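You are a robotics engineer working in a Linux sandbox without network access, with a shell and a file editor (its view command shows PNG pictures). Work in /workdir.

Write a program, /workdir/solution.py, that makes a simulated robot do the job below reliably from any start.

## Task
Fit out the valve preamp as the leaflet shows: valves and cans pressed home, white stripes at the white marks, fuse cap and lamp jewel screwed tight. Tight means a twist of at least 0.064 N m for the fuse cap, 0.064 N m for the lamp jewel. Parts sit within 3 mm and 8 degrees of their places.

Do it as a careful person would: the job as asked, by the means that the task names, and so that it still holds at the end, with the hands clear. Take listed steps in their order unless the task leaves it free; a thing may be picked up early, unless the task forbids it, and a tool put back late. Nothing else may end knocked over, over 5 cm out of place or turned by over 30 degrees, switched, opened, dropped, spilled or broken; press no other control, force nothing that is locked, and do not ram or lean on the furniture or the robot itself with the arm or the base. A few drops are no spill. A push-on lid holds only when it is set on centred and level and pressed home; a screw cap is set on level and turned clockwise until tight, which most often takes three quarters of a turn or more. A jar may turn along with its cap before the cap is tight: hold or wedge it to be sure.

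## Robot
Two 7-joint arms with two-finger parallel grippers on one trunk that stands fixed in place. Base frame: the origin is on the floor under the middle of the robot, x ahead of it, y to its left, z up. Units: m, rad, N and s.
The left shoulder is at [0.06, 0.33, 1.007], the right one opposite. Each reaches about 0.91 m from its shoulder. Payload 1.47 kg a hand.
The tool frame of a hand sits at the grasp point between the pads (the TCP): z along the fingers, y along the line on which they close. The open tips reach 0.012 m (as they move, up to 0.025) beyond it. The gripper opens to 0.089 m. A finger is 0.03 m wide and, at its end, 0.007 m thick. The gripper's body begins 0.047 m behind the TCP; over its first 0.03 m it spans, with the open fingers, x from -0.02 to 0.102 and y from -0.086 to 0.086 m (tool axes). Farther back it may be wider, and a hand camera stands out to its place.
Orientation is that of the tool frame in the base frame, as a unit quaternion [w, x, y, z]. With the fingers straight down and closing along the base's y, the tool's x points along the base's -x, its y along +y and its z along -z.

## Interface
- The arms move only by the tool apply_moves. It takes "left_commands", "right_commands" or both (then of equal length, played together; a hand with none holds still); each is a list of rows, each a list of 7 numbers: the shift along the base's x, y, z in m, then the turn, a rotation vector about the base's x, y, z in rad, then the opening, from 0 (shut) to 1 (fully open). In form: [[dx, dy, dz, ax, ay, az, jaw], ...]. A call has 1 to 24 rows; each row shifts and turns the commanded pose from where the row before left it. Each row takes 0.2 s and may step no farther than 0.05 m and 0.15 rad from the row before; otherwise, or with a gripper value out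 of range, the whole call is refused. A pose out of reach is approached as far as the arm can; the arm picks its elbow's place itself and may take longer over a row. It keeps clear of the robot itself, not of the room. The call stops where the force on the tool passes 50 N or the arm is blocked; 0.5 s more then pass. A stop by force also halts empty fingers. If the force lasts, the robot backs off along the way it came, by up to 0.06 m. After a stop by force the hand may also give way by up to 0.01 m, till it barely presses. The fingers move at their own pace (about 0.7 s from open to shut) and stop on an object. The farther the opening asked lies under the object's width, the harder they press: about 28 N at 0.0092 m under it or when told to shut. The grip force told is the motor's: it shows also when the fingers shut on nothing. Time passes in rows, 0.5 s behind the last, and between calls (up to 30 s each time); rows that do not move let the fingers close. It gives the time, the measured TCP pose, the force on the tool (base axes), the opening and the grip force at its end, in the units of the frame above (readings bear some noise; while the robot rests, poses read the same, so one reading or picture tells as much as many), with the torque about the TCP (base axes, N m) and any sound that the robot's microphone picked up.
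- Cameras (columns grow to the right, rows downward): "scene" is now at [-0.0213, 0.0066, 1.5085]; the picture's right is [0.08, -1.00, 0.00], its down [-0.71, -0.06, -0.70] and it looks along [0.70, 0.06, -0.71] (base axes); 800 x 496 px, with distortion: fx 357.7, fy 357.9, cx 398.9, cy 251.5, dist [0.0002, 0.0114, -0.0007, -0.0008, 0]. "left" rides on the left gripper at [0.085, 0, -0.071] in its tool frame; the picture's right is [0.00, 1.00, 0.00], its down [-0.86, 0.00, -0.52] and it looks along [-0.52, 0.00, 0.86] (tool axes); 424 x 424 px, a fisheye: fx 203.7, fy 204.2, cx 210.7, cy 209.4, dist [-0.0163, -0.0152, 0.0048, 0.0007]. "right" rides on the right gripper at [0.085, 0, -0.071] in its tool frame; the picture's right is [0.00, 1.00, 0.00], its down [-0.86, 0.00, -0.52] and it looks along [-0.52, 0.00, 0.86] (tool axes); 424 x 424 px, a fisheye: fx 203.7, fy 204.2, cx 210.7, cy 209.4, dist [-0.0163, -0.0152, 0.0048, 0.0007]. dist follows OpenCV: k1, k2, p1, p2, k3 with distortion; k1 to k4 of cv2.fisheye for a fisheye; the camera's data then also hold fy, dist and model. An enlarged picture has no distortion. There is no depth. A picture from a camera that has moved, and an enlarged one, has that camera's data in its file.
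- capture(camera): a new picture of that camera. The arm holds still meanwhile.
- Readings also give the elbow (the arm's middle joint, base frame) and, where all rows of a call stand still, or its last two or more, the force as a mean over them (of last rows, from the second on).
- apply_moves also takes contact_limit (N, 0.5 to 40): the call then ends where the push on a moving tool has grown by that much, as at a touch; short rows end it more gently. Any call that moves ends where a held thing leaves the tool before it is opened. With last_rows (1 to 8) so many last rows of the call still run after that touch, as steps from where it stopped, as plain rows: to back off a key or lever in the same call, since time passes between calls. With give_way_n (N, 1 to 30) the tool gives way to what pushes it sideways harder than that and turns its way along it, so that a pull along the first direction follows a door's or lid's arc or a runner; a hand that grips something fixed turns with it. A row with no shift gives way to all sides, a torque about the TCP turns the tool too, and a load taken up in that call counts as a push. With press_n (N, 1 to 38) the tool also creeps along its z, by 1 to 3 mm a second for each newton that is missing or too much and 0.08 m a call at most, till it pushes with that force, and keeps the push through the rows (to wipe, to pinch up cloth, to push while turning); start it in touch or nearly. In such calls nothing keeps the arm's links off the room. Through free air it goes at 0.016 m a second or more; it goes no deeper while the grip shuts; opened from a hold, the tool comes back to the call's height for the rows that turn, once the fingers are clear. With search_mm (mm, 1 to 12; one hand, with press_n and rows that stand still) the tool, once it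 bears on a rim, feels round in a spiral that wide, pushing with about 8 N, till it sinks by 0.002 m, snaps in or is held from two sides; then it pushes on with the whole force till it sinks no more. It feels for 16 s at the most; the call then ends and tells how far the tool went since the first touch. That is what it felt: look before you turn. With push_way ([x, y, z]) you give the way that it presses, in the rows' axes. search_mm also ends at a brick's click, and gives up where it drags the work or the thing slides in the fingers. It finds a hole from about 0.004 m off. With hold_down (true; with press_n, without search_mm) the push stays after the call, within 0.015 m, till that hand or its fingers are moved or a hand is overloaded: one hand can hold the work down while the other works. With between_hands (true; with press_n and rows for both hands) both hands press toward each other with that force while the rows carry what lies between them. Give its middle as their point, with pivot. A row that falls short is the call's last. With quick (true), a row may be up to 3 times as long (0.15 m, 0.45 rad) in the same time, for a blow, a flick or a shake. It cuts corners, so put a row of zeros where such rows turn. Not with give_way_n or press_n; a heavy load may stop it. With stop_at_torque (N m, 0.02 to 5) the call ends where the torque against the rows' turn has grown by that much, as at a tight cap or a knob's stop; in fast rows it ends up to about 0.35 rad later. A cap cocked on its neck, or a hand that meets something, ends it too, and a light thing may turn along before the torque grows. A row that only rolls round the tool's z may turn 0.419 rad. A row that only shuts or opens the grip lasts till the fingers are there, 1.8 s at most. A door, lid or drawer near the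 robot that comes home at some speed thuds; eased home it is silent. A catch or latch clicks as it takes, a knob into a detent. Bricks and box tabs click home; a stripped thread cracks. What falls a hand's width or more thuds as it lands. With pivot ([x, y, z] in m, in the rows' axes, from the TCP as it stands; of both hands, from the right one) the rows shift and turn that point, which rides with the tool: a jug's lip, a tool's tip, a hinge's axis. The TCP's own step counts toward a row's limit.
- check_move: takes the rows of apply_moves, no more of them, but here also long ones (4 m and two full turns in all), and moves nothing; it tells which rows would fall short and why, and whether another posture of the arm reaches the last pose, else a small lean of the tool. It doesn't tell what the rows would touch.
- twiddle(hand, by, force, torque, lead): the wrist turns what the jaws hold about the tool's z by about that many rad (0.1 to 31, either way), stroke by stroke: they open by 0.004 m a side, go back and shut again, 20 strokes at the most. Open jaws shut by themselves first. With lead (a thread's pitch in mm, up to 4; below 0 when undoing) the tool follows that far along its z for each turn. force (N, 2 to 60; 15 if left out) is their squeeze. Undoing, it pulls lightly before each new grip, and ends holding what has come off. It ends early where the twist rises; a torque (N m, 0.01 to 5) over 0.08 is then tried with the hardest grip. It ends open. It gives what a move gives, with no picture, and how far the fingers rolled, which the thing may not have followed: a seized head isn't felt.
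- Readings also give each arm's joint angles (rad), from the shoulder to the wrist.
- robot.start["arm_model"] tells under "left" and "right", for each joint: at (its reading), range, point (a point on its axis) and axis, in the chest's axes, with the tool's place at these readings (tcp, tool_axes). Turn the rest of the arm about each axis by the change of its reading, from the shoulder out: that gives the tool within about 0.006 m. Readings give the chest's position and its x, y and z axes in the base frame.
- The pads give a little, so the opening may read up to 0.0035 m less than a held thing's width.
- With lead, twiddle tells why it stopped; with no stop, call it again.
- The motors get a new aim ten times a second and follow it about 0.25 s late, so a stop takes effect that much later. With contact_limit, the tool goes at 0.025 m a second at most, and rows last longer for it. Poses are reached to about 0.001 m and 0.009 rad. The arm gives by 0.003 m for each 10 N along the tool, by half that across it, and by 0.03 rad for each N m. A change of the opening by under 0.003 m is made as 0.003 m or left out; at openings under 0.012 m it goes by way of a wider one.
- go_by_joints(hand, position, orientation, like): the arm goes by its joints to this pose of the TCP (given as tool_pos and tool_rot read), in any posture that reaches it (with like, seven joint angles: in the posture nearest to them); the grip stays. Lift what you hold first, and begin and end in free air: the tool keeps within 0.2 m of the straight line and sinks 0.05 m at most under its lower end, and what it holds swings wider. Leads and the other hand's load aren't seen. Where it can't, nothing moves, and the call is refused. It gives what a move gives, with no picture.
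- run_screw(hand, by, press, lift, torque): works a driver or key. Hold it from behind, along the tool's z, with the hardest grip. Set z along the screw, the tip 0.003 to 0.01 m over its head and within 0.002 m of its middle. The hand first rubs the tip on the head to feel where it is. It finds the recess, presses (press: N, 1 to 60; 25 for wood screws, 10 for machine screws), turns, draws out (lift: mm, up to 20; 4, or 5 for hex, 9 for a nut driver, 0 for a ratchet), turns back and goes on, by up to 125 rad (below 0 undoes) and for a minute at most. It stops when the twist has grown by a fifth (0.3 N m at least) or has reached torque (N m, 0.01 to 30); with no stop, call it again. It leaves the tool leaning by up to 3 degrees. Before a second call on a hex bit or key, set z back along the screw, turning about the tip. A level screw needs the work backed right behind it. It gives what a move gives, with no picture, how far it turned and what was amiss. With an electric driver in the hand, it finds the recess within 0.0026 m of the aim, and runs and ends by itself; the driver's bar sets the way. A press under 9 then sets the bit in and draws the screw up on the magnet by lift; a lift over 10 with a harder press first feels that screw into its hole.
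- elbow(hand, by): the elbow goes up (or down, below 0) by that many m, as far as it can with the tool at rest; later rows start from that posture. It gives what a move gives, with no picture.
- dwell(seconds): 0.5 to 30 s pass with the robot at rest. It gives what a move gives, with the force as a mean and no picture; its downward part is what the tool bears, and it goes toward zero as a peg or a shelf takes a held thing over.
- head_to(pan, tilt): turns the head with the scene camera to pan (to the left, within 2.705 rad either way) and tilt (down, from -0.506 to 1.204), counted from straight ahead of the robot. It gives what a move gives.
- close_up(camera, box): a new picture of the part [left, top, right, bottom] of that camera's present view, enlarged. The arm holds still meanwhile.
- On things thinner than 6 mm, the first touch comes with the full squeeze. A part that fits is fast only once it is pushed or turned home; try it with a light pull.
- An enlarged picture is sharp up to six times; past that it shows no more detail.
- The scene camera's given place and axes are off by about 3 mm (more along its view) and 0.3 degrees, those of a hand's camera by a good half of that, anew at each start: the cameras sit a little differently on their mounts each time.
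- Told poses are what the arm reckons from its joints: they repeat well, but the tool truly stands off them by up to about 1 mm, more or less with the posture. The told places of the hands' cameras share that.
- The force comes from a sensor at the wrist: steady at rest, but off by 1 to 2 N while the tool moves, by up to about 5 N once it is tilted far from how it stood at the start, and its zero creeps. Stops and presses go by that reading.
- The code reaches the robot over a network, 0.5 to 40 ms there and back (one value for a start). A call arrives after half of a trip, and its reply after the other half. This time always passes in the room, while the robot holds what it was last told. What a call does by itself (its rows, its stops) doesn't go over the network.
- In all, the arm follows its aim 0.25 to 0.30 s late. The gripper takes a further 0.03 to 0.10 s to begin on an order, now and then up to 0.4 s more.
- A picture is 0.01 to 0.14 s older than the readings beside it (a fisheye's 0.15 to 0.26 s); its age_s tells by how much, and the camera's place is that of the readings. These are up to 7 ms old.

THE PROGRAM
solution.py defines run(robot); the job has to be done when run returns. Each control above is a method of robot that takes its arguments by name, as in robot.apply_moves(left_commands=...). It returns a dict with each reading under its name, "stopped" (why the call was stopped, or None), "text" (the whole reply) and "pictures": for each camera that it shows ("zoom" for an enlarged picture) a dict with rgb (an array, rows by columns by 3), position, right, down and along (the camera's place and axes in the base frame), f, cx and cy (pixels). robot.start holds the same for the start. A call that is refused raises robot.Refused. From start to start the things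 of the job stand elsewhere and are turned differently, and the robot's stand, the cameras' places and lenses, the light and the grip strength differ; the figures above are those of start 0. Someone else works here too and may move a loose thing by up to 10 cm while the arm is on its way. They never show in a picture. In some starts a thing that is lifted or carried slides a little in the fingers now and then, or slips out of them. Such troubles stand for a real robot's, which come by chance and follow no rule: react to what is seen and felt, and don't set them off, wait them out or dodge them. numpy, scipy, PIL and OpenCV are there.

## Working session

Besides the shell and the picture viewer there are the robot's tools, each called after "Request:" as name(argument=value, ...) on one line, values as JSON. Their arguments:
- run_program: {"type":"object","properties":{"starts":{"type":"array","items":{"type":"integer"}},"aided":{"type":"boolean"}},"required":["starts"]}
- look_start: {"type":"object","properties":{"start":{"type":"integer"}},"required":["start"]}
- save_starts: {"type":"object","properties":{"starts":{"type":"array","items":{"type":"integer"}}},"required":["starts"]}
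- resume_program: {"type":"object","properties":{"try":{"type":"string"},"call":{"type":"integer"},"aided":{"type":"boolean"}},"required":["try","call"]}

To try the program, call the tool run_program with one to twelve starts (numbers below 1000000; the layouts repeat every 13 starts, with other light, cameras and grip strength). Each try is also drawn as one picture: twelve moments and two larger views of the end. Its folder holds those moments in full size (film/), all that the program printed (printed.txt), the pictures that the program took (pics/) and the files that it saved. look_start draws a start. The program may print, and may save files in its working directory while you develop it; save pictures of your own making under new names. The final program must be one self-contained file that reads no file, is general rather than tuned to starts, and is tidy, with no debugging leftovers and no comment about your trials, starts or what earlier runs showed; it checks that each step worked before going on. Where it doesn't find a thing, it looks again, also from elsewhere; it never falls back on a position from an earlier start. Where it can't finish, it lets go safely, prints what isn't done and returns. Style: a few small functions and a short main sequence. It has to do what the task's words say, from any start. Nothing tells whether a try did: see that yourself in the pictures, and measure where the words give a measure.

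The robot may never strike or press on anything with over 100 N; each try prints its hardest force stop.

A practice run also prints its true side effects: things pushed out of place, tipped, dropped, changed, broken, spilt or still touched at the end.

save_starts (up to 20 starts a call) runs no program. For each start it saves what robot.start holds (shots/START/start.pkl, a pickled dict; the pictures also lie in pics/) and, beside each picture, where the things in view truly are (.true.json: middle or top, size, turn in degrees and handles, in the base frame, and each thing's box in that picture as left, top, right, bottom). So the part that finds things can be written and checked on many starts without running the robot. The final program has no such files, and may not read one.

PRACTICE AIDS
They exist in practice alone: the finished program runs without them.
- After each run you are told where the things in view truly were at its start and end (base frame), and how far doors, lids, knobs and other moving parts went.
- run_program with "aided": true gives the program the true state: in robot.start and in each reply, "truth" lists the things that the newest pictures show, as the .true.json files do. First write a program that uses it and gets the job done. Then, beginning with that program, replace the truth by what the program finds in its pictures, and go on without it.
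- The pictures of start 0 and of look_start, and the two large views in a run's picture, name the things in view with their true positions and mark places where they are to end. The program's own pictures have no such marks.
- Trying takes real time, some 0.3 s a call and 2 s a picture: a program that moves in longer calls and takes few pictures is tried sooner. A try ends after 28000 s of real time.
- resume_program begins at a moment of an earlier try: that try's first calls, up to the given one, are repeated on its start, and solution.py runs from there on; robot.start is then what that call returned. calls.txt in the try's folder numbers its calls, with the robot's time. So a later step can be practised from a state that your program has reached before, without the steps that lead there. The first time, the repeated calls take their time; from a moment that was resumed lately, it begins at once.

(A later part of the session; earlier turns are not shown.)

Request:
run_program(starts=[35,36,37,38,39,40,41,42], aided=true)

```text
start 35: the program ran to its end; ended at 1012 s after 753 calls; force stops 0; side effects: none; picture: runs/025_start35/film.png
truly, at the start (base frame, m): valve preamp middle [0.805, -0.004, 0.797], turned -86.0 degrees; output valve middle [0.736, 0.326, 0.799], turned -59.0 degrees; rectifier valve middle [0.708, 0.26, 0.789], turned -164.0 degrees; small valve middle [0.647, 0.287, 0.782], turned -114.0 degrees; small valve middle [0.676, 0.353, 0.782], turned -114.0 degrees; small valve middle [0.621, 0.377, 0.782], turned -114.0 degrees; shield can middle [0.639, -0.133, 0.772], turned -79.0 degrees; shield can middle [0.654, -0.214, 0.772], turned -78.0 degrees; shield can middle [0.635, 0.04, 0.772], turned -106.0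 degrees; fuse cap middle [0.56, -0.11, 0.753], turned -69.0 degrees; lamp jewel middle [0.558, -0.175, 0.752], turned -74.0 degrees; door lever middle [0.339, 0.522, 1.021], turned to -0.0 degrees (shut 0.0, open 40.0); tall block middle [0.57, -0.282, 0.78], turned -94.0 degrees; tall block middle [0.643, -0.282, 0.78], turned -87.0 degrees; short block middle [0.563, -0.356, 0.755], turned -86.0 degrees; medium block middle [0.646, -0.356, 0.767], turned -94.0 degrees
truly, at the end (base frame, m): valve preamp middle [0.804, -0.004, 0.797], turned -87.0 degrees; output valve middle [0.839, 0.098, 0.85], turned -87.0 degrees; rectifier valve middle [0.844, 0.021, 0.84], turned -86.0 degrees; small valve middle [0.77, 0.0, 0.827], turned -134.0 degrees; small valve middle [0.764, 0.114, 0.827], turned -134.0 degrees; small valve middle [0.766, 0.056, 0.828], turned -145.0 degrees; shield can middle [0.764, 0.114, 0.828], turned -37.0 degrees; shield can middle [0.767, 0.057, 0.828], turned 20.0 degrees; shield can middle [0.77, 0.0, 0.828], turned -113.0 degrees; fuse cap middle [0.777, -0.121, 0.82], turned -111.0 degrees; lamp jewel middle [0.774, -0.061, 0.812], turned -76.0 degrees; door lever middle [0.339, 0.522, 1.021], turned to -0.0 degrees (shut 0.0, open 40.0); door middle [0.05, 0.522, 0.999], turned to 0.0 degrees (shut 0.0, open 100.0); tall block middle [0.57, -0.282, 0.78], turned -94.0 degrees; short block middle [0.563, -0.356, 0.755], turned -86.0 degrees; short block middle [0.563, -0.428, 0.755], turned -91.0 degrees
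truly, parts that move: door lever turns from 0 (shut) to 40 (open) degrees: -0 at the start, -0 to -0 on the way, -0 at the end; door turns from 0 (shut) to 100 (open) degrees: 0 at the start, 0 to 0 on the way, 0 at the end
valve V3: it does not go home
Done.

start 36: the program ran to its end; ended at 1671 s after 1191 calls; force stops 0; side effects: none; picture: runs/025_start36/film.png
truly, at the start (base frame, m): valve preamp middle [0.841, -0.034, 0.797], turned -82.0 degrees; output valve middle [0.714, 0.335, 0.799], turned -38.0 degrees; rectifier valve middle [0.711, 0.263, 0.789], turned -143.0 degrees; small valve middle [0.645, 0.267, 0.782], turned -93.0 degrees; small valve middle [0.648, 0.339, 0.782], turned -93.0 degrees; small valve middle [0.588, 0.341, 0.782], turned -93.0 degrees; shield can middle [0.558, -0.041, 0.772], turned -113.0 degrees; shield can middle [0.644, -0.211, 0.772], turned -82.0 degrees; shield can middle [0.631, 0.019, 0.772], turned -99.0 degrees; fuse cap middle [0.706, 0.024, 0.753], turned -114.0 degrees; lamp jewel middle [0.579, -0.156, 0.752], turned -93.0 degrees; door lever middle [0.339, 0.522, 1.021], turned to -0.0 degrees (shut 0.0, open 40.0); tall block middle [0.57, -0.282, 0.78], turned -94.0 degrees; tall block middle [0.643, -0.282, 0.78], turned -87.0 degrees; short block middle [0.563, -0.356, 0.755], turned -86.0 degrees; extra tall block middle [0.727, -0.278, 0.792], turned -94.0 degrees
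truly, at the end (base frame, m): valve preamp middle [0.841, -0.033, 0.797], turned -83.0 degrees; output valve middle [0.868, 0.071, 0.851], turned -80.0 degrees; rectifier valve middle [0.878, -0.006, 0.84], turned -81.0 degrees; small valve middle [0.806, -0.032, 0.827], turned -118.0 degrees; small valve middle [0.792, 0.081, 0.827], turned -114.0 degrees; small valve middle [0.799, 0.025, 0.827], turned -112.0 degrees; shield can middle [0.792, 0.081, 0.828], turned -132.0 degrees; shield can middle [0.799, 0.025, 0.828], turned 2.0 degrees; shield can middle [0.806, -0.032, 0.828], turned -105.0 degrees; fuse cap middle [0.821, -0.152, 0.82], turned -133.0 degrees; lamp jewel middle [0.814, -0.092, 0.812], turned -106.0 degrees; door lever middle [0.339, 0.522, 1.021], turned to -0.0 degrees (shut 0.0, open 40.0); door middle [0.05, 0.522, 0.999], turned to 0.0 degrees (shut 0.0, open 100.0); tall block middle [0.57, -0.282, 0.78], turned -94.0 degrees; short block middle [0.563, -0.356, 0.755], turned -86.0 degrees; short block middle [0.563, -0.428, 0.755], turned -91.0 degrees
truly, parts that move: door lever turns from 0 (shut) to 40 (open) degrees: -0 at the start, -0 to -0 on the way, -0 at the end; door turns from 0 (shut) to 100 (open) degrees: 0 at the start, 0 to 0 on the way, 0 at the end
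valve V3: it does not go home
valve V1: it does not go home
red can: its seat is not where it should be
red can: its seat is not where it should be
red can: its seat is not where it should be
red can: its seat is not where it should be
red can: its seat is not where it should be
Trouble: it has been put back
fuse: it does not go into its holder
fuse: it does not go into its holder
fuse cap: it has slid in the fingers
Trouble: it has been put back
Done.

start 37: the program ran to its end; ended at 1066 s after 773 calls; force stops 0; side effects: none; picture: runs/025_start37/film.png
truly, at the start (base frame, m): valve preamp middle [0.816, -0.01, 0.797], turned -106.0 degrees; output valve middle [0.721, 0.342, 0.799], turned -40.0 degrees; rectifier valve middle [0.716, 0.27, 0.789], turned -145.0 degrees; small valve middle [0.65, 0.275, 0.782], turned -95.0 degrees; small valve middle [0.655, 0.347, 0.782], turned -95.0 degrees; small valve middle [0.596, 0.352, 0.782], turned -95.0 degrees; shield can middle [0.539, -0.059, 0.772], turned -89.0 degrees; shield can middle [0.711, -0.218, 0.772], turned -92.0 degrees; shield can middle [0.646, -0.046, 0.772], turned -77.0 degrees; fuse cap middle [0.661, -0.14, 0.753], turned -106.0 degrees; lamp jewel middle [0.565, -0.192, 0.752], turned -92.0 degrees; door lever middle [0.339, 0.522, 1.021], turned to -0.0 degrees (shut 0.0, open 40.0); tall block middle [0.57, -0.282, 0.78], turned -94.0 degrees; tall block middle [0.643, -0.282, 0.78], turned -87.0 degrees; short block middle [0.563, -0.356, 0.755], turned -86.0 degrees; extra tall block middle [0.727, -0.278, 0.792], turned -94.0 degrees
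truly, at the end (base frame, m): valve preamp middle [0.816, -0.01, 0.797], turned -106.0 degrees; output valve middle [0.882, 0.075, 0.85], turned -106.0 degrees; rectifier valve middle [0.861, 0.0, 0.84], turned -105.0 degrees; small valve middle [0.785, 0.005, 0.827], turned -114.0 degrees; small valve middle [0.816, 0.115, 0.827], turned -133.0 degrees; small valve middle [0.8, 0.06, 0.827], turned -128.0 degrees; shield can middle [0.816, 0.115, 0.828], turned -75.0 degrees; shield can middle [0.8, 0.06, 0.828], turned -9.0 degrees; shield can middle [0.785, 0.006, 0.828], turned -54.0 degrees; fuse cap middle [0.751, -0.111, 0.82], turned -159.0 degrees; lamp jewel middle [0.768, -0.053, 0.812], turned -93.0 degrees; door lever middle [0.339, 0.522, 1.021], turned to -0.0 degrees (shut 0.0, open 40.0); door middle [0.05, 0.522, 0.999], turned to 0.0 degrees (shut 0.0, open 100.0); tall block middle [0.57, -0.282, 0.78], turned -94.0 degrees; short block middle [0.563, -0.356, 0.755], turned -86.0 degrees; short block middle [0.563, -0.428, 0.755], turned -91.0 degrees
truly, parts that move: door lever turns from 0 (shut) to 40 (open) degrees: -0 at the start, -0 to -0 on the way, -0 at the end; door turns from 0 (shut) to 100 (open) degrees: 0 at the start, 0 to 0 on the way, 0 at the end
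fuse: it does not go into its holder
fuse: it does not go into its holder
fuse: it does not go into its holder
fuse: it does not go into its holder
fuse cap: it has slid in the fingers
Trouble: it has been put back
Done.

start 38: the program ran to its end; ended at 1084 s after 758 calls; force stops 0; side effects: none; picture: runs/025_start38/film.png
truly, at the start (base frame, m): valve preamp middle [0.817, -0.034, 0.797], turned -91.0 degrees; output valve middle [0.735, 0.286, 0.799], turned -40.0 degrees; rectifier valve middle [0.73, 0.215, 0.789], turned -145.0 degrees; small valve middle [0.664, 0.22, 0.782], turned -95.0 degrees; small valve middle [0.67, 0.292, 0.782], turned -95.0 degrees; small valve middle [0.61, 0.296, 0.782], turned -95.0 degrees; shield can middle [0.653, -0.134, 0.772], turned -94.0 degrees; shield can middle [0.612, -0.215, 0.772], turned -77.0 degrees; shield can middle [0.649, -0.035, 0.772], turned -103.0 degrees; fuse cap middle [0.551, -0.111, 0.753], turned -115.0 degrees; lamp jewel middle [0.698, -0.158, 0.752], turned -78.0 degrees; door lever middle [0.339, 0.522, 1.021], turned to -0.0 degrees (shut 0.0, open 40.0); tall block middle [0.57, -0.282, 0.78], turned -94.0 degrees; tall block middle [0.643, -0.282, 0.78], turned -87.0 degrees; short block middle [0.563, -0.356, 0.755], turned -86.0 degrees; medium block middle [0.646, -0.356, 0.767], turned -94.0 degrees
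truly, at the end (base frame, m): valve preamp middle [0.817, -0.034, 0.797], turned -92.0 degrees; output valve middle [0.86, 0.065, 0.85], turned -92.0 degrees; rectifier valve middle [0.858, -0.013, 0.84], turned -91.0 degrees; small valve middle [0.783, -0.027, 0.827], turned -115.0 degrees; small valve middle [0.786, 0.087, 0.827], turned -114.0 degrees; small valve middle [0.784, 0.03, 0.827], turned -114.0 degrees; shield can middle [0.786, 0.087, 0.828], turned -73.0 degrees; shield can middle [0.784, 0.03, 0.828], turned 26.0 degrees; shield can middle [0.783, -0.027, 0.828], turned -118.0 degrees; fuse cap middle [0.78, -0.148, 0.82], turned -136.0 degrees; lamp jewel middle [0.781, -0.088, 0.812], turned -77.0 degrees; door lever middle [0.339, 0.522, 1.021], turned to -0.0 degrees (shut 0.0, open 40.0); door middle [0.05, 0.522, 0.999], turned to 0.0 degrees (shut 0.0, open 100.0); tall block middle [0.57, -0.282, 0.78], turned -94.0 degrees; short block middle [0.563, -0.356, 0.755], turned -86.0 degrees; short block middle [0.563, -0.428, 0.755], turned -91.0 degrees
truly, parts that move: door lever turns from 0 (shut) to 40 (open) degrees: -0 at the start, -0 to -0 on the way, -0 at the end; door turns from 0 (shut) to 100 (open) degrees: 0 at the start, 0 to 0 on the way, 0 at the end
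lamp jewel: it has slid in the fingers
Trouble: it has been put back
Done.

start 39: the program ran to its end; ended at 915 s after 647 calls; force stops 0; side effects: none; picture: runs/025_start39/film.png
truly, at the start (base frame, m): valve preamp middle [0.772, 0.012, 0.797], turned -93.0 degrees; output valve middle [0.744, 0.297, 0.799], turned -62.0 degrees; rectifier valve middle [0.712, 0.233, 0.789], turned -167.0 degrees; small valve middle [0.653, 0.263, 0.782], turned -117.0 degrees; small valve middle [0.685, 0.327, 0.782], turned -117.0 degrees; small valve middle [0.632, 0.354, 0.782], turned -117.0 degrees; shield can middle [0.641, -0.139, 0.772], turned -56.0 degrees; shield can middle [0.754, -0.201, 0.772], turned -79.0 degrees; shield can middle [0.636, 0.003, 0.772], turned -104.0 degrees; fuse cap middle [0.644, -0.082, 0.753], turned -116.0 degrees; lamp jewel middle [0.591, -0.059, 0.752], turned -52.0 degrees; door lever middle [0.339, 0.522, 1.021], turned to -0.0 degrees (shut 0.0, open 40.0); tall block middle [0.57, -0.282, 0.78], turned -93.0 degrees; tall block middle [0.643, -0.282, 0.78], turned -87.0 degrees; short block middle [0.563, -0.356, 0.755], turned -86.0 degrees; valve holder middle [0.673, 0.293, 0.75], turned -117.0 degrees
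truly, at the end (base frame, m): valve preamp middle [0.772, 0.012, 0.797], turned -93.0 degrees; output valve middle [0.818, 0.11, 0.85], turned -94.0 degrees; rectifier valve middle [0.814, 0.031, 0.84], turned -93.0 degrees; small valve middle [0.738, 0.02, 0.827], turned -135.0 degrees; small valve middle [0.744, 0.132, 0.827], turned -142.0 degrees; small valve middle [0.742, 0.076, 0.827], turned -146.0 degrees; shield can middle [0.744, 0.133, 0.828], turned -21.0 degrees; shield can middle [0.741, 0.076, 0.828], turned 0.0 degrees; shield can middle [0.738, 0.02, 0.828], turned -125.0 degrees; fuse cap middle [0.731, -0.101, 0.82], turned -113.0 degrees; lamp jewel middle [0.735, -0.041, 0.812], turned -89.0 degrees; door lever middle [0.339, 0.522, 1.021], turned to -0.0 degrees (shut 0.0, open 40.0); door middle [0.05, 0.522, 0.999], turned to 0.0 degrees (shut 0.0, open 100.0); tall block middle [0.57, -0.282, 0.78], turned -93.0 degrees; short block middle [0.563, -0.356, 0.755], turned -86.0 degrees; short block middle [0.563, -0.428, 0.755], turned -91.0 degrees
truly, parts that move: door lever turns from 0 (shut) to 40 (open) degrees: -0 at the start, -0 to -0 on the way, -0 at the end; door turns from 0 (shut) to 100 (open) degrees: 0 at the start, 0 to 0 on the way, 0 at the end
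Trouble: it is not where it should be
Done.

start 40: the program ran to its end; ended at 1015 s after 727 calls; force stops 0; side effects: none; picture: runs/025_start40/film.png
truly, at the start (base frame, m): valve preamp middle [0.811, 0.031, 0.797], turned -91.0 degrees; output valve middle [0.728, 0.343, 0.799], turned -52.0 degrees; rectifier valve middle [0.707, 0.274, 0.789], turned -157.0 degrees; small valve middle [0.644, 0.293, 0.782], turned -107.0 degrees; small valve middle [0.664, 0.362, 0.782], turned -107.0 degrees; small valve middle [0.607, 0.379, 0.782], turned -107.0 degrees; shield can middle [0.693, -0.159, 0.772], turned -103.0 degrees; shield can middle [0.623, -0.22, 0.772], turned -111.0 degrees; shield can middle [0.648, -0.093, 0.772], turned -101.0 degrees; fuse cap middle [0.693, -0.229, 0.753], turned -115.0 degrees; lamp jewel middle [0.551, -0.168, 0.752], turned -108.0 degrees; door lever middle [0.339, 0.522, 1.021], turned to -0.0 degrees (shut 0.0, open 40.0); tall block middle [0.57, -0.282, 0.78], turned -94.0 degrees; valve holder middle [0.658, 0.326, 0.75], turned -107.0 degrees; tall block middle [0.643, -0.282, 0.78], turned -87.0 degrees
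truly, at the end (base frame, m): valve preamp middle [0.81, 0.031, 0.797], turned -91.0 degrees; output valve middle [0.852, 0.13, 0.85], turned -91.0 degrees; rectifier valve middle [0.851, 0.052, 0.84], turned -94.0 degrees; small valve middle [0.776, 0.037, 0.827], turned -126.0 degrees; small valve middle [0.778, 0.152, 0.827], turned -139.0 degrees; small valve middle [0.777, 0.095, 0.827], turned -141.0 degrees; shield can middle [0.778, 0.151, 0.828], turned -79.0 degrees; shield can middle [0.777, 0.094, 0.828], turned -11.0 degrees; shield can middle [0.776, 0.038, 0.828], turned -107.0 degrees; fuse cap middle [0.774, -0.083, 0.82], turned -71.0 degrees; lamp jewel middle [0.775, -0.023, 0.812], turned -94.0 degrees; door lever middle [0.339, 0.522, 1.021], turned to -0.0 degrees (shut 0.0, open 40.0); door middle [0.05, 0.522, 0.999], turned to 0.0 degrees (shut 0.0, open 100.0); tall block middle [0.57, -0.282, 0.78], turned -94.0 degrees; short block middle [0.563, -0.356, 0.755], turned -86.0 degrees; short block middle [0.563, -0.428, 0.755], turned -91.0 degrees
truly, parts that move: door lever turns from 0 (shut) to 40 (open) degrees: -0 at the start, -0 to -0 on the way, -0 at the end; door turns from 0 (shut) to 100 (open) degrees: 0 at the start, 0 to 0 on the way, 0 at the end
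fuse: it does not go into its holder
fuse: it does not go into its holder
lamp jewel: it has slid in the fingers
Trouble: it has been put back
Done.

start 41: the program ran to its end; ended at 1105 s after 745 calls; force stops 0; side effects: none; picture: runs/025_start41/film.png
truly, at the start (base frame, m): valve preamp middle [0.809, 0.005, 0.797], turned -100.0 degrees; output valve middle [0.72, 0.312, 0.799], turned -55.0 degrees; rectifier valve middle [0.695, 0.244, 0.789], turned -160.0 degrees; small valve middle [0.633, 0.267, 0.782], turned -110.0 degrees; small valve middle [0.658, 0.335, 0.782], turned -110.0 degrees; small valve middle [0.602, 0.356, 0.782], turned -110.0 degrees; shield can middle [0.754, -0.195, 0.772], turned -66.0 degrees; shield can middle [0.651, -0.143, 0.772], turned -80.0 degrees; shield can middle [0.589, -0.073, 0.772], turned -85.0 degrees; fuse cap middle [0.656, 0.021, 0.753], turned -80.0 degrees; lamp jewel middle [0.582, -0.222, 0.752], turned -108.0 degrees; door lever middle [0.339, 0.522, 1.021], turned to -0.0 degrees (shut 0.0, open 40.0); tall block middle [0.57, -0.282, 0.78], turned -94.0 degrees; valve holder middle [0.649, 0.3, 0.75], turned -110.0 degrees
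truly, at the end (base frame, m): valve preamp middle [0.808, 0.005, 0.797], turned -100.0 degrees; output valve middle [0.866, 0.096, 0.85], turned -100.0 degrees; rectifier valve middle [0.853, 0.019, 0.84], turned -100.0 degrees; small valve middle [0.776, 0.017, 0.827], turned -126.0 degrees; small valve middle [0.796, 0.129, 0.827], turned -142.0 degrees; small valve middle [0.786, 0.073, 0.827], turned -143.0 degrees; shield can middle [0.796, 0.129, 0.828], turned -10.0 degrees; shield can middle [0.786, 0.073, 0.828], turned -58.0 degrees; shield can middle [0.776, 0.017, 0.828], turned -95.0 degrees; fuse cap middle [0.755, -0.103, 0.82], turned -130.0 degrees; lamp jewel middle [0.765, -0.044, 0.812], turned -73.0 degrees; door lever middle [0.339, 0.522, 1.021], turned to -0.0 degrees (shut 0.0, open 40.0); door middle [0.05, 0.522, 0.999], turned to 0.0 degrees (shut 0.0, open 100.0); tall block middle [0.57, -0.282, 0.78], turned -94.0 degrees; short block middle [0.563, -0.356, 0.755], turned -86.0 degrees; short block middle [0.563, -0.428, 0.755], turned -91.0 degrees
truly, parts that move: door lever turns from 0 (shut) to 40 (open) degrees: -0 at the start, -0 to -0 on the way, -0 at the end; door turns from 0 (shut) to 100 (open) degrees: 0 at the start, 0 to 0 on the way, 0 at the end
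lamp jewel: it has slid in the fingers
Trouble: it has been put back
Done.

start 42: the program ran to its end; ended at 1136 s after 838 calls; force stops 0; side effects: none; picture: runs/025_start42/film.png
truly, at the start (base frame, m): valve preamp middle [0.782, -0.044, 0.797], turned -91.0 degrees; output valve middle [0.717, 0.312, 0.799], turned 0.0 degrees; rectifier valve middle [0.758, 0.254, 0.789], turned -105.0 degrees; small valve middle [0.705, 0.215, 0.782], turned -55.0 degrees; small valve middle [0.663, 0.274, 0.782], turned -55.0 degrees; small valve middle [0.614, 0.239, 0.782], turned -55.0 degrees; shield can middle [0.661, -0.159, 0.772], turned -92.0 degrees; shield can middle [0.631, -0.226, 0.772], turned -109.0 degrees; shield can middle [0.626, 0.007, 0.772], turned -89.0 degrees; fuse cap middle [0.661, -0.078, 0.753], turned -56.0 degrees; lamp jewel middle [0.583, -0.162, 0.752], turned -85.0 degrees; door lever middle [0.339, 0.522, 1.021], turned to -0.0 degrees (shut 0.0, open 40.0); tall block middle [0.57, -0.282, 0.78], turned -94.0 degrees; valve holder middle [0.687, 0.247, 0.75], turned -55.0 degrees; tall block middle [0.643, -0.282, 0.78], turned -87.0 degrees
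truly, at the end (base frame, m): valve preamp middle [0.781, -0.044, 0.797], turned -92.0 degrees; output valve middle [0.824, 0.055, 0.851], turned -93.0 degrees; rectifier valve middle [0.823, -0.023, 0.84], turned -90.0 degrees; small valve middle [0.748, -0.037, 0.827], turned -73.0 degrees; small valve middle [0.75, 0.077, 0.827], turned -70.0 degrees; small valve middle [0.749, 0.02, 0.827], turned -69.0 degrees; shield can middle [0.751, 0.077, 0.828], turned -54.0 degrees; shield can middle [0.749, 0.02, 0.828], turned 12.0 degrees; shield can middle [0.748, -0.037, 0.828], turned -102.0 degrees; fuse cap middle [0.744, -0.158, 0.82], turned -32.0 degrees; lamp jewel middle [0.746, -0.098, 0.812], turned -103.0 degrees; door lever middle [0.339, 0.522, 1.021], turned to -0.0 degrees (shut 0.0, open 40.0); door middle [0.05, 0.522, 0.999], turned to 0.0 degrees (shut 0.0, open 100.0); tall block middle [0.57, -0.282, 0.78], turned -94.0 degrees; short block middle [0.563, -0.356, 0.755], turned -86.0 degrees; short block middle [0.563, -0.428, 0.755], turned -91.0 degrees
truly, parts that move: door lever turns from 0 (shut) to 40 (open) degrees: -0 at the start, -0 to -0 on the way, -0 at the end; door turns from 0 (shut) to 100 (open) degrees: 0 at the start, 0 to 0 on the way, 0 at the end
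lamp jewel: it has slid in the fingers
Trouble: it has been put back
Done.
```

```bash
cd /workdir; cat dev/l.sh; ls runs/025_start36 | head; grep -v '^ *[0-9.]*        ' runs/025_start36/log.txt | cut -c1-220 | grep -v 'survey\|STOP' | head -150
```

```text
#!/bin/bash
# l.sh run [all]
d=$(ls -d /workdir/runs/$1* | tail -1)
if [ -z "$2" ]; then grep -v -E "^ *[0-9.]+ {5,}(press|relax|plug|screw)" $d/log.txt; else cat $d/log.txt; fi | sed "s/; the commanded pose is now the measured one//; s/ (right hand)//; s/ (left hand)//; s/the torque grew by the amount asked/TORQUE/; s/  */ /g" | cut -c1-170
calls.txt
film
film.png
log.txt
pics
printed.txt
shots.pkl
solution.py
   0.0 mount [ 85.1  -0.  -72.6] 0.7677411983389453
   0.0 mount [ 85.1   0.8 -71.2] 0.7234720769555357
  15.0 align [-1.2  3.8 -0. ] 0.5073253261340154
  15.0 == rectifier call 9
  19.1   grip left [ 55.   9. -22.]
  28.1    UNLIKE [ 1.33  0.07 -0.95  2.27 -0.68  0.62  1.43] [1.105, 0.051, -0.724, 2.265, -0.7, 0.63, 1.44]
  31.7    face_mark fit score 0.48 [ 5.7 -0.2] TRUE-is [0.1 0.1 0. ] tilt 0 yaw -143.0
  31.7   stripe None ('TRUE', 127)
  31.7   sweep [-106.  -41.] tilt 0
  40.9    take fit score 0.51 [-1.2  0.5] TRUE-is [ 1.3 -0.4  0. ] tilt 0 yaw -143.0
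  45.9    take fit score 0.44 [0.3 0.3] TRUE-is [ 1.  -0.7  0. ] tilt 0 yaw -143.0
  64.0    face_mark fit score 0.48 [1.3 0. ] TRUE-is [-0.3  0.3  0. ] tilt 0 yaw -43.0
  64.0   stripe -133.8 ('TRUE', -133)
  64.0   sweep [-66. -46.] tilt 0
  72.5    take fit score 0.49 [-2.2  0.1] TRUE-is [1.9 0.2 0. ] tilt 0 yaw -43.0
  77.6    take fit score 0.43 [ 1.2 -0.1] TRUE-is [0.7 0.3 0. ] tilt 0 yaw -43.0
  92.0    face_mark fit score 0.48 [-0.1  0.7] TRUE-is [0.8 0.6 0. ] tilt 0 yaw -49.0
  92.0   stripe -139.9 ('TRUE', -139)
  96.8    take fit score 0.51 [ 0.2 -0.2] TRUE-is [0.6 0.8 0. ] tilt 0 yaw -49.0
 101.8    take fit score 0.48 [ 0.5 -0.2] TRUE-is [0.1 1.  0. ] tilt 0 yaw -49.0
 109.7 !! INJECT [-1.6 -1.8] lean 4.8
 112.5    UNLIKE [ 0.62  0.61 -0.39  1.87  0.06 -0.24  0.23] [0.648, 0.613, -0.454, 1.873, -0.105, -0.237, 0.398]
 113.6    UNLIKE [ 0.48  0.7  -0.18  1.67  0.03 -0.17  0.11] [0.469, 0.696, -0.206, 1.665, -0.208, -0.166, 0.344]
 115.8   seat score 0.62 [0.7 0.2]
 115.8   held [-1.4 -3.6  3.9] score 0.44 w 0.0284 ('TRUE', array([-0. ,  0.2, -1.3]), 'tilt', 4, 'yaw-amp', 1)
 119.2 !! straightened
 133.8    SOUND heard: snap
 138.8 == output valve call 112
 144.3   grip left [ 45.   0. -18.]
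 153.5    UNLIKE [ 1.26  0.   -1.1   2.39 -0.9   0.4   1.37] [0.871, 0.005, -0.709, 2.391, -0.888, 0.408, 1.365]
 155.3    face_mark fit score 0.47 [6.4 1.6] TRUE-is [-1.3 -1.1  0. ] tilt 0 yaw -38.0
 155.3   stripe -130.0 ('TRUE', -128)
 155.3   sweep [-19.  16.] tilt 0
 160.8    take fit score 0.47 [-2.2 -2.4] TRUE-is [0.9 1.3 0. ] tilt 0 yaw -38.0
 166.3    take fit score 0.35 [0.8 0.5] TRUE-is [0.2 0.8 0. ] tilt 0 yaw -38.0
 179.1    face_mark fit score 0.46 [ 1.7 -0.2] TRUE-is [-0.5  1.   0. ] tilt 0 yaw -62.0
 179.1   stripe -152.5 ('TRUE', -152)
 184.2    UNLIKE [-0.    0.42 -0.    2.12  0.   -0.18  0.  ] [-0.014, 0.419, -0.04, 2.108, -0.26, -0.173, 0.237]
 186.1    take fit score 0.48 [-0.8  0.6] TRUE-is [0.2 0.5 0. ] tilt 0 yaw -62.0
 191.5    take fit score 0.49 [ 0.6 -0.6] TRUE-is [-0.4  1.1  0. ] tilt 0 yaw -62.0
 200.8 !! INJECT [ 1.9 -2.7] lean -4.0
 205.5   seat score 0.66 [ 1.9 -0. ]
 205.5   held [ 1.2 -5.8 -3.9] score 0.44 w 0.0432 ('TRUE', array([ 1.2,  0.2, -3.3]), 'tilt', 4, 'yaw-amp', 2)
 209.2 !! straightened
 224.3    SOUND heard: snap
 229.5 == valve V3 call 189
 234.2   grip left [ 40.  -1. -26.]
 242.8    take fit score 0.57 [5.3 0.2] TRUE-is [-0.   0.5  0. ] tilt 0 yaw -93.0
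 247.4    take fit score 0.65 [ 0.2 -0.4] TRUE-is [-0.2  0.9  0. ] tilt 0 yaw -93.0
 255.0 !! INJECT [-1.6 -1.3] lean 3.2
 258.9   seat score 0.72 [1.7 1. ]
 258.9   held [-1.3 -2.3  2. ] score 0.57 w 0.0203 ('TRUE', array([-0.1, -0. , -0.9]), 'tilt', 3, 'yaw-amp', -35)
 262.0 !! straightened
 274.7 !! valve V3: it does not go home
 278.4   seat score 0.75 [-0.6 -0.3]
 278.4   held [0.1 0.5 0.1] score 0.57 w 0.0203 ('TRUE', array([0.7, 0.1, 0.4]), 'tilt', 1, 'yaw-amp', -35)
 293.1    SOUND heard: snap
 298.0 == valve V2 call 253
 303.4   grip left [ 35.   1. -18.]
 312.6    take fit score 0.44 [5.  0.1] TRUE-is [0.7 0.1 0. ] tilt 0 yaw -93.0
 317.2    take fit score 0.51 [0.5 0.1] TRUE-is [ 0.2 -0.1  0. ] tilt 0 yaw -93.0
 324.9 !! INJECT [ 4.4 -0.5] lean -4.5
 330.9   seat score 0.74 [1.7 0.3]
 330.9   held [ 3.4 -1.4 -5.3] score 0.59 w 0.0209 ('TRUE', array([ 2.9,  0.2, -0.8]), 'tilt', 5, 'yaw-amp', -29)
 334.0 !! straightened
 345.9    SOUND heard: snap
 350.0 == valve V1 call 297
 354.5   grip left [ 30.   1. -19.]
 363.4    take fit score 0.37 [4.9 0. ] TRUE-is [ 0.6 -0.2  0. ] tilt 0 yaw -93.0
 368.0    take fit score 0.42 [ 0.2 -0. ] TRUE-is [ 0.4 -0.2  0. ] tilt 0 yaw -93.0
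 375.6 !! INJECT [-3.1 -0.6] lean 0.1
 379.2   seat score 0.73 [2.4 0.3]
 379.2   held [-5.  -1.6 -6.3] score 0.29 w 0.0209 ('TRUE', array([-3.8,  0.8, -0. ]), 'tilt', 0, 'yaw-amp', -31)
 382.5 !! straightened
 392.9 !! valve V1: it does not go home
 396.8   seat score 0.76 [-0.6 -0.1]
 396.8   held [ 0.8 -0.6  4.1] score 0.42 w 0.0209 ('TRUE', array([ 2.4, -0.2,  2.5]), 'tilt', 4, 'yaw-amp', -31)
 400.2 !! straightened
 412.9    SOUND heard: snap
 418.5 == red can call 360
 422.1   grip right [50. 30.  4.]
 432.3    take fit score 0.81 [3.8 1.7] TRUE-is [0.  0.3 0. ] tilt 0 yaw -113.0
 436.8    take fit score 0.77 [-0.2 -0.2] TRUE-is [0.2 0.5 0. ] tilt 0 yaw -113.0
 444.6 !! INJECT [ 4.5 -0.8] lean -5.0
 448.1    UNLIKE [ 1.13  0.58 -0.6   2.06  0.08 -0.22  0.36] [1.108, 0.574, -0.534, 2.044, 0.316, -0.225, 0.127]
 450.6   seat score 0.29 [3.9 1.1]
 452.6   seat score 0.20 [3.7 1.4]
 452.6 !! red can: its seat is not where it should be
 454.9   seat score 0.27 [4.1 1.4]
 457.0   seat score 0.20 [3.8 1.5]
 457.0 !! red can: its seat is not where it should be
 459.1   seat score 0.28 [4.  1.5]
 461.1   seat score 0.20 [3.8 1.5]
 461.1 !! red can: its seat is not where it should be
 463.2   seat score 0.27 [3.7 1.5]
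 465.2   seat score 0.20 [3.7 1.4]
 465.2 !! red can: its seat is not where it should be
 467.5   seat score 0.27 [3.9 1.5]
 469.6   seat score 0.19 [3.7 2.1]
 469.6 !! red can: its seat is not where it should be
 474.7   held [ 4.5 -2.2 -4.2] score 0.50 w 0.0301 ('TRUE', array([ 2.7,  0.2, -1.1]), 'tilt', 5, 'yaw-amp', -31)
 477.4 !! straightened
 487.0 !! Trouble: it has been put back
 489.6 == red can call 431
 494.4   grip right [45. 30.  9.]
 503.8    take fit score 0.80 [3.6 1.5] TRUE-is [0.1 0.3 0. ] tilt 0 yaw -112.0
 508.3    take fit score 0.73 [0.1 0. ] TRUE-is [-0.   0.3  0. ] tilt 0 yaw -112.0
 513.8    UNLIKE [ 0.9   0.29 -0.37  2.23  0.01 -0.14  0.14] [0.911, 0.293, -0.34, 2.227, 0.236, -0.14, -0.058]
 517.5   seat score 0.38 [3.5 0.7]
 517.5   held [-0.2  0.7  1.2] score 0.65 w 0.0301 ('TRUE', array([-0.5, -0.5,  0.8]), 'tilt', 0, 'yaw-amp', -50)
 532.8    SOUND heard: snap
 538.4 == yellow can call 472
 543.5   grip right [ 40. -29.  56.]
 554.4    take fit score 0.73 [2.2 2.5] TRUE-is [-0.1  0.5  0. ] tilt 0 yaw -82.0
 559.0    take fit score 0.67 [ 0.1 -0.1] TRUE-is [-0.2  0.6  0. ] tilt 0 yaw -82.0
 567.2 !! INJECT [-2.5 -2.8] lean -1.2
 577.7   seat score 0.56 [2.4 0.9]
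 577.7   held [-3.1 -3.3 -2.3] score 0.68 w 0.0301 ('TRUE', array([-3.9,  0.1, -2.2]), 'tilt', 1, 'yaw-amp', 84)
 581.0 !! straightened
 596.0    SOUND heard: snap
 601.7 == blue can call 526
 605.4   grip right [40. 31. 27.]
 614.2    take fit score 0.75 [4.  1.1] TRUE-is [-0.2  0.6  0. ] tilt 0 yaw -99.0
 618.8    take fit score 0.69 [-0.2  0.3] TRUE-is [0.1 0.4 0. ] tilt 0 yaw -99.0
 626.9 !! INJECT [ 3.1 -4.1] lean -3.9
 630.3   seat score 0.63 [2.8 0.2]
 630.3   held [ 3.1 -4.8 -3.8] score 0.69 w 0.0295 ('TRUE', array([ 1.5, -0.2, -4.1]), 'tilt', 4, 'yaw-amp', -22)
 633.3 !! straightened
 646.6    SOUND heard: snap
 652.4 == fuse call 571
 656.3   grip right [35. 49.  3.]
 665.6    take fit score 0.57 [ 5.2 -0.1] TRUE-is [-0.3  0.   0. ] tilt 0 yaw -93.0
 670.0    take fit score 0.65 [0.3 0.4] TRUE-is [-0.6 -0.3  0. ] tilt 0 yaw -93.0
 678.0 !! INJECT [ 2.7 -0.5] lean 5.7
 683.8   seat score 0.66 [1.7 0.1]
 683.8   held [1.7 0.  0. ] score 0.76 w 0.0059 ('TRUE', array([ 3.2,  0.5, -1.6]), 'tilt', 6, 'yaw-amp', -54)
 685.7 !! straightened
 692.5 !! fuse: it does not go into its holder
 695.8   seat score 0.66 [-0.1  0.2]
 695.8   held [-0.  0.  0.] score 0.75 w 0.0059 ('TRUE', array([ 0.8, -0.3, -1.1]), 'tilt', 6, 'yaw-amp', -54)
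 701.7 !! fuse: it does not go into its holder
 705.1   seat score 0.65 [ 0.3 -0.1]
 705.1   held [0.3 0.  0. ] score 0.76 w 0.0059 ('TRUE', array([ 0.8, -0.2, -1.7]), 'tilt', 6, 'yaw-amp', -54)
 719.0 == lamp jewel call 635
 723.2   grip right [40. 18. 17.]
 731.4    take fit score 0.79 [2.8 2.7] TRUE-is [ 0.3 -0.1  0. ] tilt 0 yaw -93.0
 736.1    take fit score 0.77 [ 0.1 -0.3] TRUE-is [0.2 0.2 0. ] tilt 0 yaw -93.0
 744.5 !! INJECT [-1.1 -0.9] lean 1.5
 748.4   seat score 0.76 [3.2 1.1]
 748.4   held [-0.9  0.   0. ] score 0.72 w 0.02 ('TRUE', array([-1.7,  0.2, -1.1]), 'tilt', 1, 'yaw-amp', -11)
```

```bash
cd /workdir; dev/l.sh 025_start36 | tail -n +150 | grep -v 'survey' | head -120
```

```text
 692.5 !! fuse: it does not go into its holder
 695.8 seat score 0.66 [-0.1 0.2]
 695.8 held [-0. 0. 0.] score 0.75 w 0.0059 ('TRUE', array([ 0.8, -0.3, -1.1]), 'tilt', 6, 'yaw-amp', -54)
 701.7 !! fuse: it does not go into its holder
 705.1 seat score 0.65 [ 0.3 -0.1]
 705.1 held [0.3 0. 0. ] score 0.76 w 0.0059 ('TRUE', array([ 0.8, -0.2, -1.7]), 'tilt', 6, 'yaw-amp', -54)
 719.0 == lamp jewel call 635
 723.2 grip right [40. 18. 17.]
 731.4 take fit score 0.79 [2.8 2.7] TRUE-is [ 0.3 -0.1 0. ] tilt 0 yaw -93.0
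 736.1 take fit score 0.77 [ 0.1 -0.3] TRUE-is [0.2 0.2 0. ] tilt 0 yaw -93.0
 744.5 !! INJECT [-1.1 -0.9] lean 1.5
 748.4 seat score 0.76 [3.2 1.1]
 748.4 held [-0.9 0. 0. ] score 0.72 w 0.02 ('TRUE', array([-1.7, 0.2, -1.1]), 'tilt', 1, 'yaw-amp', -11)
 759.6 sweep [12. 22.] tilt 40
1175.0 STOP fit/screw stopped in row 3: TORQUE; th [0.8106, -0.094, 0.839] [-0.9, 0.8, -0.2] [-0.04, -0.04, -0.04] 0.0209
1182.0 STOP fit/screw stopped in row 3: TORQUE; th [0.8114, -0.0937, 0.8378] [1.8, 0.8, 0.0] [-0.05, -0.03, -0.05] 0.0209
1184.8 STOP fit/screw stopped in row 3: TORQUE; th [0.8118, -0.0933, 0.8377] [3.1, 2.1, 0.0] [-0.07, -0.02, -0.13] 0.0209
1187.0 == fuse cap call 902
1190.7 grip right [35. 29. 8.]
1199.2 take fit score 0.52 [4. 1.1] TRUE-is [ 0. -0.2 0. ] tilt 0 yaw -114.0
1204.1 take fit score 0.47 [0.4 0.1] TRUE-is [-0.4 -0.3 0. ] tilt 0 yaw -114.0
1212.0 !! INJECT [ 1.3 -2. ] lean -6.1
1216.6 seat score 0.67 [2.7 1.4]
1216.6 held [2.9 0. 0. ] score 0.58 w 0.0216 ('TRUE', array([ 0.4, -0.4, -2.5]), 'tilt', 6, 'yaw-amp', -52)
1218.5 !! straightened
1218.5 !! fuse cap: it has slid in the fingers
1220.5 held [0.8 0. 0. ] score 0.62 w 0.0216 ('TRUE', array([-1.9, 0.3, -2.8]), 'tilt', 6, 'yaw-amp', -32)
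1230.2 !! Trouble: it has been put back
1233.0 == fuse cap call 942
1236.3 grip right [30. 29. 8.]
1245.1 take fit score 0.40 [4. 1.] TRUE-is [ 0.1 -0.3 0. ] tilt 0 yaw -115.0
1249.8 take fit score 0.58 [ 0.3 -0.1] TRUE-is [-0.3 -0.2 0. ] tilt 0 yaw -115.0
1255.9 seat score 0.64 [2.5 1.4]
1255.9 held [-0.3 0. 0. ] score 0.76 w 0.0212 ('TRUE', array([-0.1, 0.3, 0.5]), 'tilt', 0, 'yaw-amp', -53)
1262.4 sweep [ 3. 13.] tilt 30
1661.0 STOP fit/screw stopped in row 3: TORQUE; th [0.8219, -0.1519, 0.8439] [0.2, 1.6, 0.0] [0.01, 0.04, 0.0] 0.0216
1664.2 STOP fit/screw stopped in row 3: TORQUE; th [0.8223, -0.1513, 0.8437] [1.6, 0.6, 1.0] [-0.04, 0.06, -0.08] 0.0212
1671.0 !! Done.
1671.0 END
```

```bash
cd /workdir; for d in runs/025_*; do echo "== $d"; dev/l.sh $(basename $d) | grep -E "== (lamp|fuse cap)|sweep.*tilt [2-9]|TORQUE" | cut -c1-150; done
```

```text
== runs/025_start35
 575.3 == lamp jewel call 533
 605.3 sweep [11. 31.] tilt 40
 829.4 STOP fit/screw stopped in row 4: TORQUE; th [0.7701, -0.0622, 0.8372] [0.7, 0.6, 1.1] [0.08, 0.13, 0.01] 0.0208
 833.3 STOP fit/screw stopped in row 3: TORQUE; th [0.77, -0.0628, 0.837] [1.4, 0.3, 0.9] [0.14, 0.11, 0.09] 0.0198
 835.0 == fuse cap call 672
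 869.0 sweep [-19. 31.] tilt 35
1003.8 STOP fit/screw stopped in row 6: TORQUE; th [0.7749, -0.1211, 0.8457] [0.1, 1.9, 1.5] [0.01, 0.18, -0.05] 0.0221
1007.2 STOP fit/screw stopped in row 3: TORQUE; th [0.7753, -0.1215, 0.8461] [0.5, 0.3, 1.7] [0.07, 0.17, 0.05] 0.0218
== runs/025_start36
 719.0 == lamp jewel call 635
 759.6 sweep [12. 22.] tilt 40
1175.0 STOP fit/screw stopped in row 3: TORQUE; th [0.8106, -0.094, 0.839] [-0.9, 0.8, -0.2] [-0.04, -0.04, -0.04] 0.0209
1182.0 STOP fit/screw stopped in row 3: TORQUE; th [0.8114, -0.0937, 0.8378] [1.8, 0.8, 0.0] [-0.05, -0.03, -0.05] 0.0209
1184.8 STOP fit/screw stopped in row 3: TORQUE; th [0.8118, -0.0933, 0.8377] [3.1, 2.1, 0.0] [-0.07, -0.02, -0.13] 0.0209
1187.0 == fuse cap call 902
1233.0 == fuse cap call 942
1262.4 sweep [ 3. 13.] tilt 30
1661.0 STOP fit/screw stopped in row 3: TORQUE; th [0.8219, -0.1519, 0.8439] [0.2, 1.6, 0.0] [0.01, 0.04, 0.0] 0.0216
1664.2 STOP fit/screw stopped in row 3: TORQUE; th [0.8223, -0.1513, 0.8437] [1.6, 0.6, 1.0] [-0.04, 0.06, -0.08] 0.0212
== runs/025_start37
 611.9 == lamp jewel call 534
 651.9 sweep [-14. 16.] tilt 45
 831.0 STOP fit/screw stopped in row 4: TORQUE; th [0.7627, -0.0548, 0.837] [-1.3, -1.0, 0.5] [0.09, -0.28, -0.03] 0.02
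 833.7 STOP fit/screw stopped in row 3: TORQUE; th [0.7631, -0.0551, 0.8367] [-0.5, 1.3, 0.3] [-0.01, -0.27, -0.09] 0.02
 835.4 == fuse cap call 647
 887.5 == fuse cap call 694
 921.6 sweep [-47. 8.] tilt 40
1052.9 STOP fit/screw stopped in row 8: TORQUE; th [0.7482, -0.11, 0.844] [-0.7, -1.2, -1.0] [-0.1, -0.27, -0.09] 0.0215
1056.6 STOP fit/screw stopped in row 4: TORQUE; th [0.7493, -0.1116, 0.8439] [-0.2, 0.9, -0.1] [-0.06, -0.28, -0.08] 0.022
== runs/025_start38
 646.9 == lamp jewel call 541
 693.7 == lamp jewel call 582
 722.8 sweep [-1. 39.] tilt 45
 884.1 STOP fit/screw stopped in row 5: TORQUE; th [0.7758, -0.0914, 0.8355] [-2.1, 0.6, 0.0] [0.24, -0.24, -0.06] 0.02
 888.0 STOP fit/screw stopped in row 5: TORQUE; th [0.7763, -0.0908, 0.8355] [-2.2, -0.7, 0.5] [0.2, -0.25, -0.08] 0.02
 889.6 == fuse cap call 670
 921.4 sweep [-21. 19.] tilt 35
1074.8 STOP fit/screw stopped in row 8: TORQUE; th [0.7773, -0.1477, 0.8433] [-0.7, -1.1, 0.8] [0.18, -0.32, 0.03] 0.022
1078.8 STOP fit/screw stopped in row 4: TORQUE; th [0.7764, -0.1489, 0.8443] [-2.1, -2.4, 1.7] [0.23, -0.13, -0.04] 0.0216
== runs/025_start39
 541.7 == lamp jewel call 477
 580.6 sweep [-2. 48.] tilt 45
 723.6 STOP fit/screw stopped in row 9: TORQUE; th [0.7278, -0.0435, 0.8382] [0.6, 0.7, 1.0] [0.09, 0.03, 0.13] 0.0203
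 727.3 STOP fit/screw stopped in row 3: TORQUE; th [0.7296, -0.047, 0.8376] [-0.1, -1.5, 0.6] [0.0, 0.04, 0.07] 0.0203
 729.0 == fuse cap call 560
 749.4 == fuse cap call 576
 787.4 sweep [-26. 44.] tilt 40
 788.6 STOP fit/screw stopped in row 4: TORQUE; th [0.7277, -0.1012, 0.8433] [0.1, -0.3, 1.3] [0.07, 0.01, 0.07] 0.0217
 905.4 STOP fit/screw stopped in row 7: TORQUE; th [0.7266, -0.1037, 0.8432] [-0.4, 1.7, 1.2] [0.11, 0.04, 0.06] 0.0217
 909.1 STOP fit/screw stopped in row 3: TORQUE; th [0.7267, -0.1051, 0.8433] [-1.0, -0.5, 1.1] [0.06, 0.0, -0.04] 0.0217
== runs/025_start40
 566.9 == lamp jewel call 501
 611.5 == lamp jewel call 540
 639.5 sweep [ 3. 28.] tilt 40
 844.6 STOP fit/screw stopped in row 5: TORQUE; th [0.7707, -0.0245, 0.8366] [-1.1, 2.0, 0.5] [0.08, -0.12, -0.12] 0.0199
 848.9 STOP fit/screw stopped in row 6: TORQUE; th [0.7712, -0.0242, 0.8364] [0.4, -0.1, 0.7] [0.14, -0.13, -0.04] 0.0199
 850.5 == fuse cap call 657
 887.8 sweep [-26. 44.] tilt 40
1006.0 STOP fit/screw stopped in row 4: TORQUE; th [0.7699, -0.0858, 0.8423] [0.6, -1.3, 0.7] [0.12, 0.03, -0.06] 0.0216
1009.5 STOP fit/screw stopped in row 4: TORQUE; th [0.7697, -0.087, 0.843] [-0.8, 0.7, -0.8] [0.16, -0.07, -0.11] 0.0216
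== runs/025_start41
 561.3 == lamp jewel call 463
 614.8 == lamp jewel call 506
 656.8 sweep [-3. 17.] tilt 40
 901.9 STOP fit/screw stopped in row 5: TORQUE; th [0.7604, -0.0433, 0.8366] [0.0, 1.9, 1.0] [-0.01, -0.09, -0.1] 0.02
 906.8 STOP fit/screw stopped in row 5: TORQUE; th [0.7613, -0.0429, 0.8368] [0.3, 0.3, 0.9] [-0.02, -0.11, 0.0] 0.02
 908.4 == fuse cap call 655
 949.5 sweep [-32. 13.] tilt 40
1095.2 STOP fit/screw stopped in row 10: TORQUE; t [0.7518, -0.1003, 0.8462] [0.2, -0.5, 1.1] [-0.07, -0.12, -0.09] 0.0216
1099.4 STOP fit/screw stopped in row 3: TORQUE; th [0.7521, -0.1031, 0.847] [-0.4, 1.4, 0.9] [0.07, -0.11, -0.12] 0.0216
== runs/025_start42
 610.5 == lamp jewel call 542
 653.9 == lamp jewel call 584
 684.1 sweep [-1. 19.] tilt 45
 824.0 STOP fit/screw stopped in row 4: TORQUE; th [0.7401, -0.0998, 0.8366] [1.3, 1.5, 0.5] [0.01, 0.03, -0.03] 0.0203
 916.8 STOP fit/screw stopped in row 4: TORQUE; th [0.7407, -0.099, 0.8368] [1.3, 0.4, 1.1] [-0.06, 0.09, -0.15] 0.0199
 920.5 STOP fit/screw stopped in row 5: TORQUE; th [0.7414, -0.0985, 0.837] [-1.2, -0.4, 1.1] [0.03, 0.06, -0.11] 0.0199
 922.2 == fuse cap call 727
 956.1 sweep [-16. 14.] tilt 35
1127.3 STOP fit/screw stopped in row 4: TORQUE; th [0.742, -0.1584, 0.8433] [1.7, 2.9, 0.9] [-0.15, 0.07, -0.16] 0.0217
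1130.5 STOP fit/screw stopped in row 3: TORQUE; th [0.7426, -0.1588, 0.8442] [0.6, 1.6, 1.8] [-0.13, 0.04, -0.17] 0.0217
```

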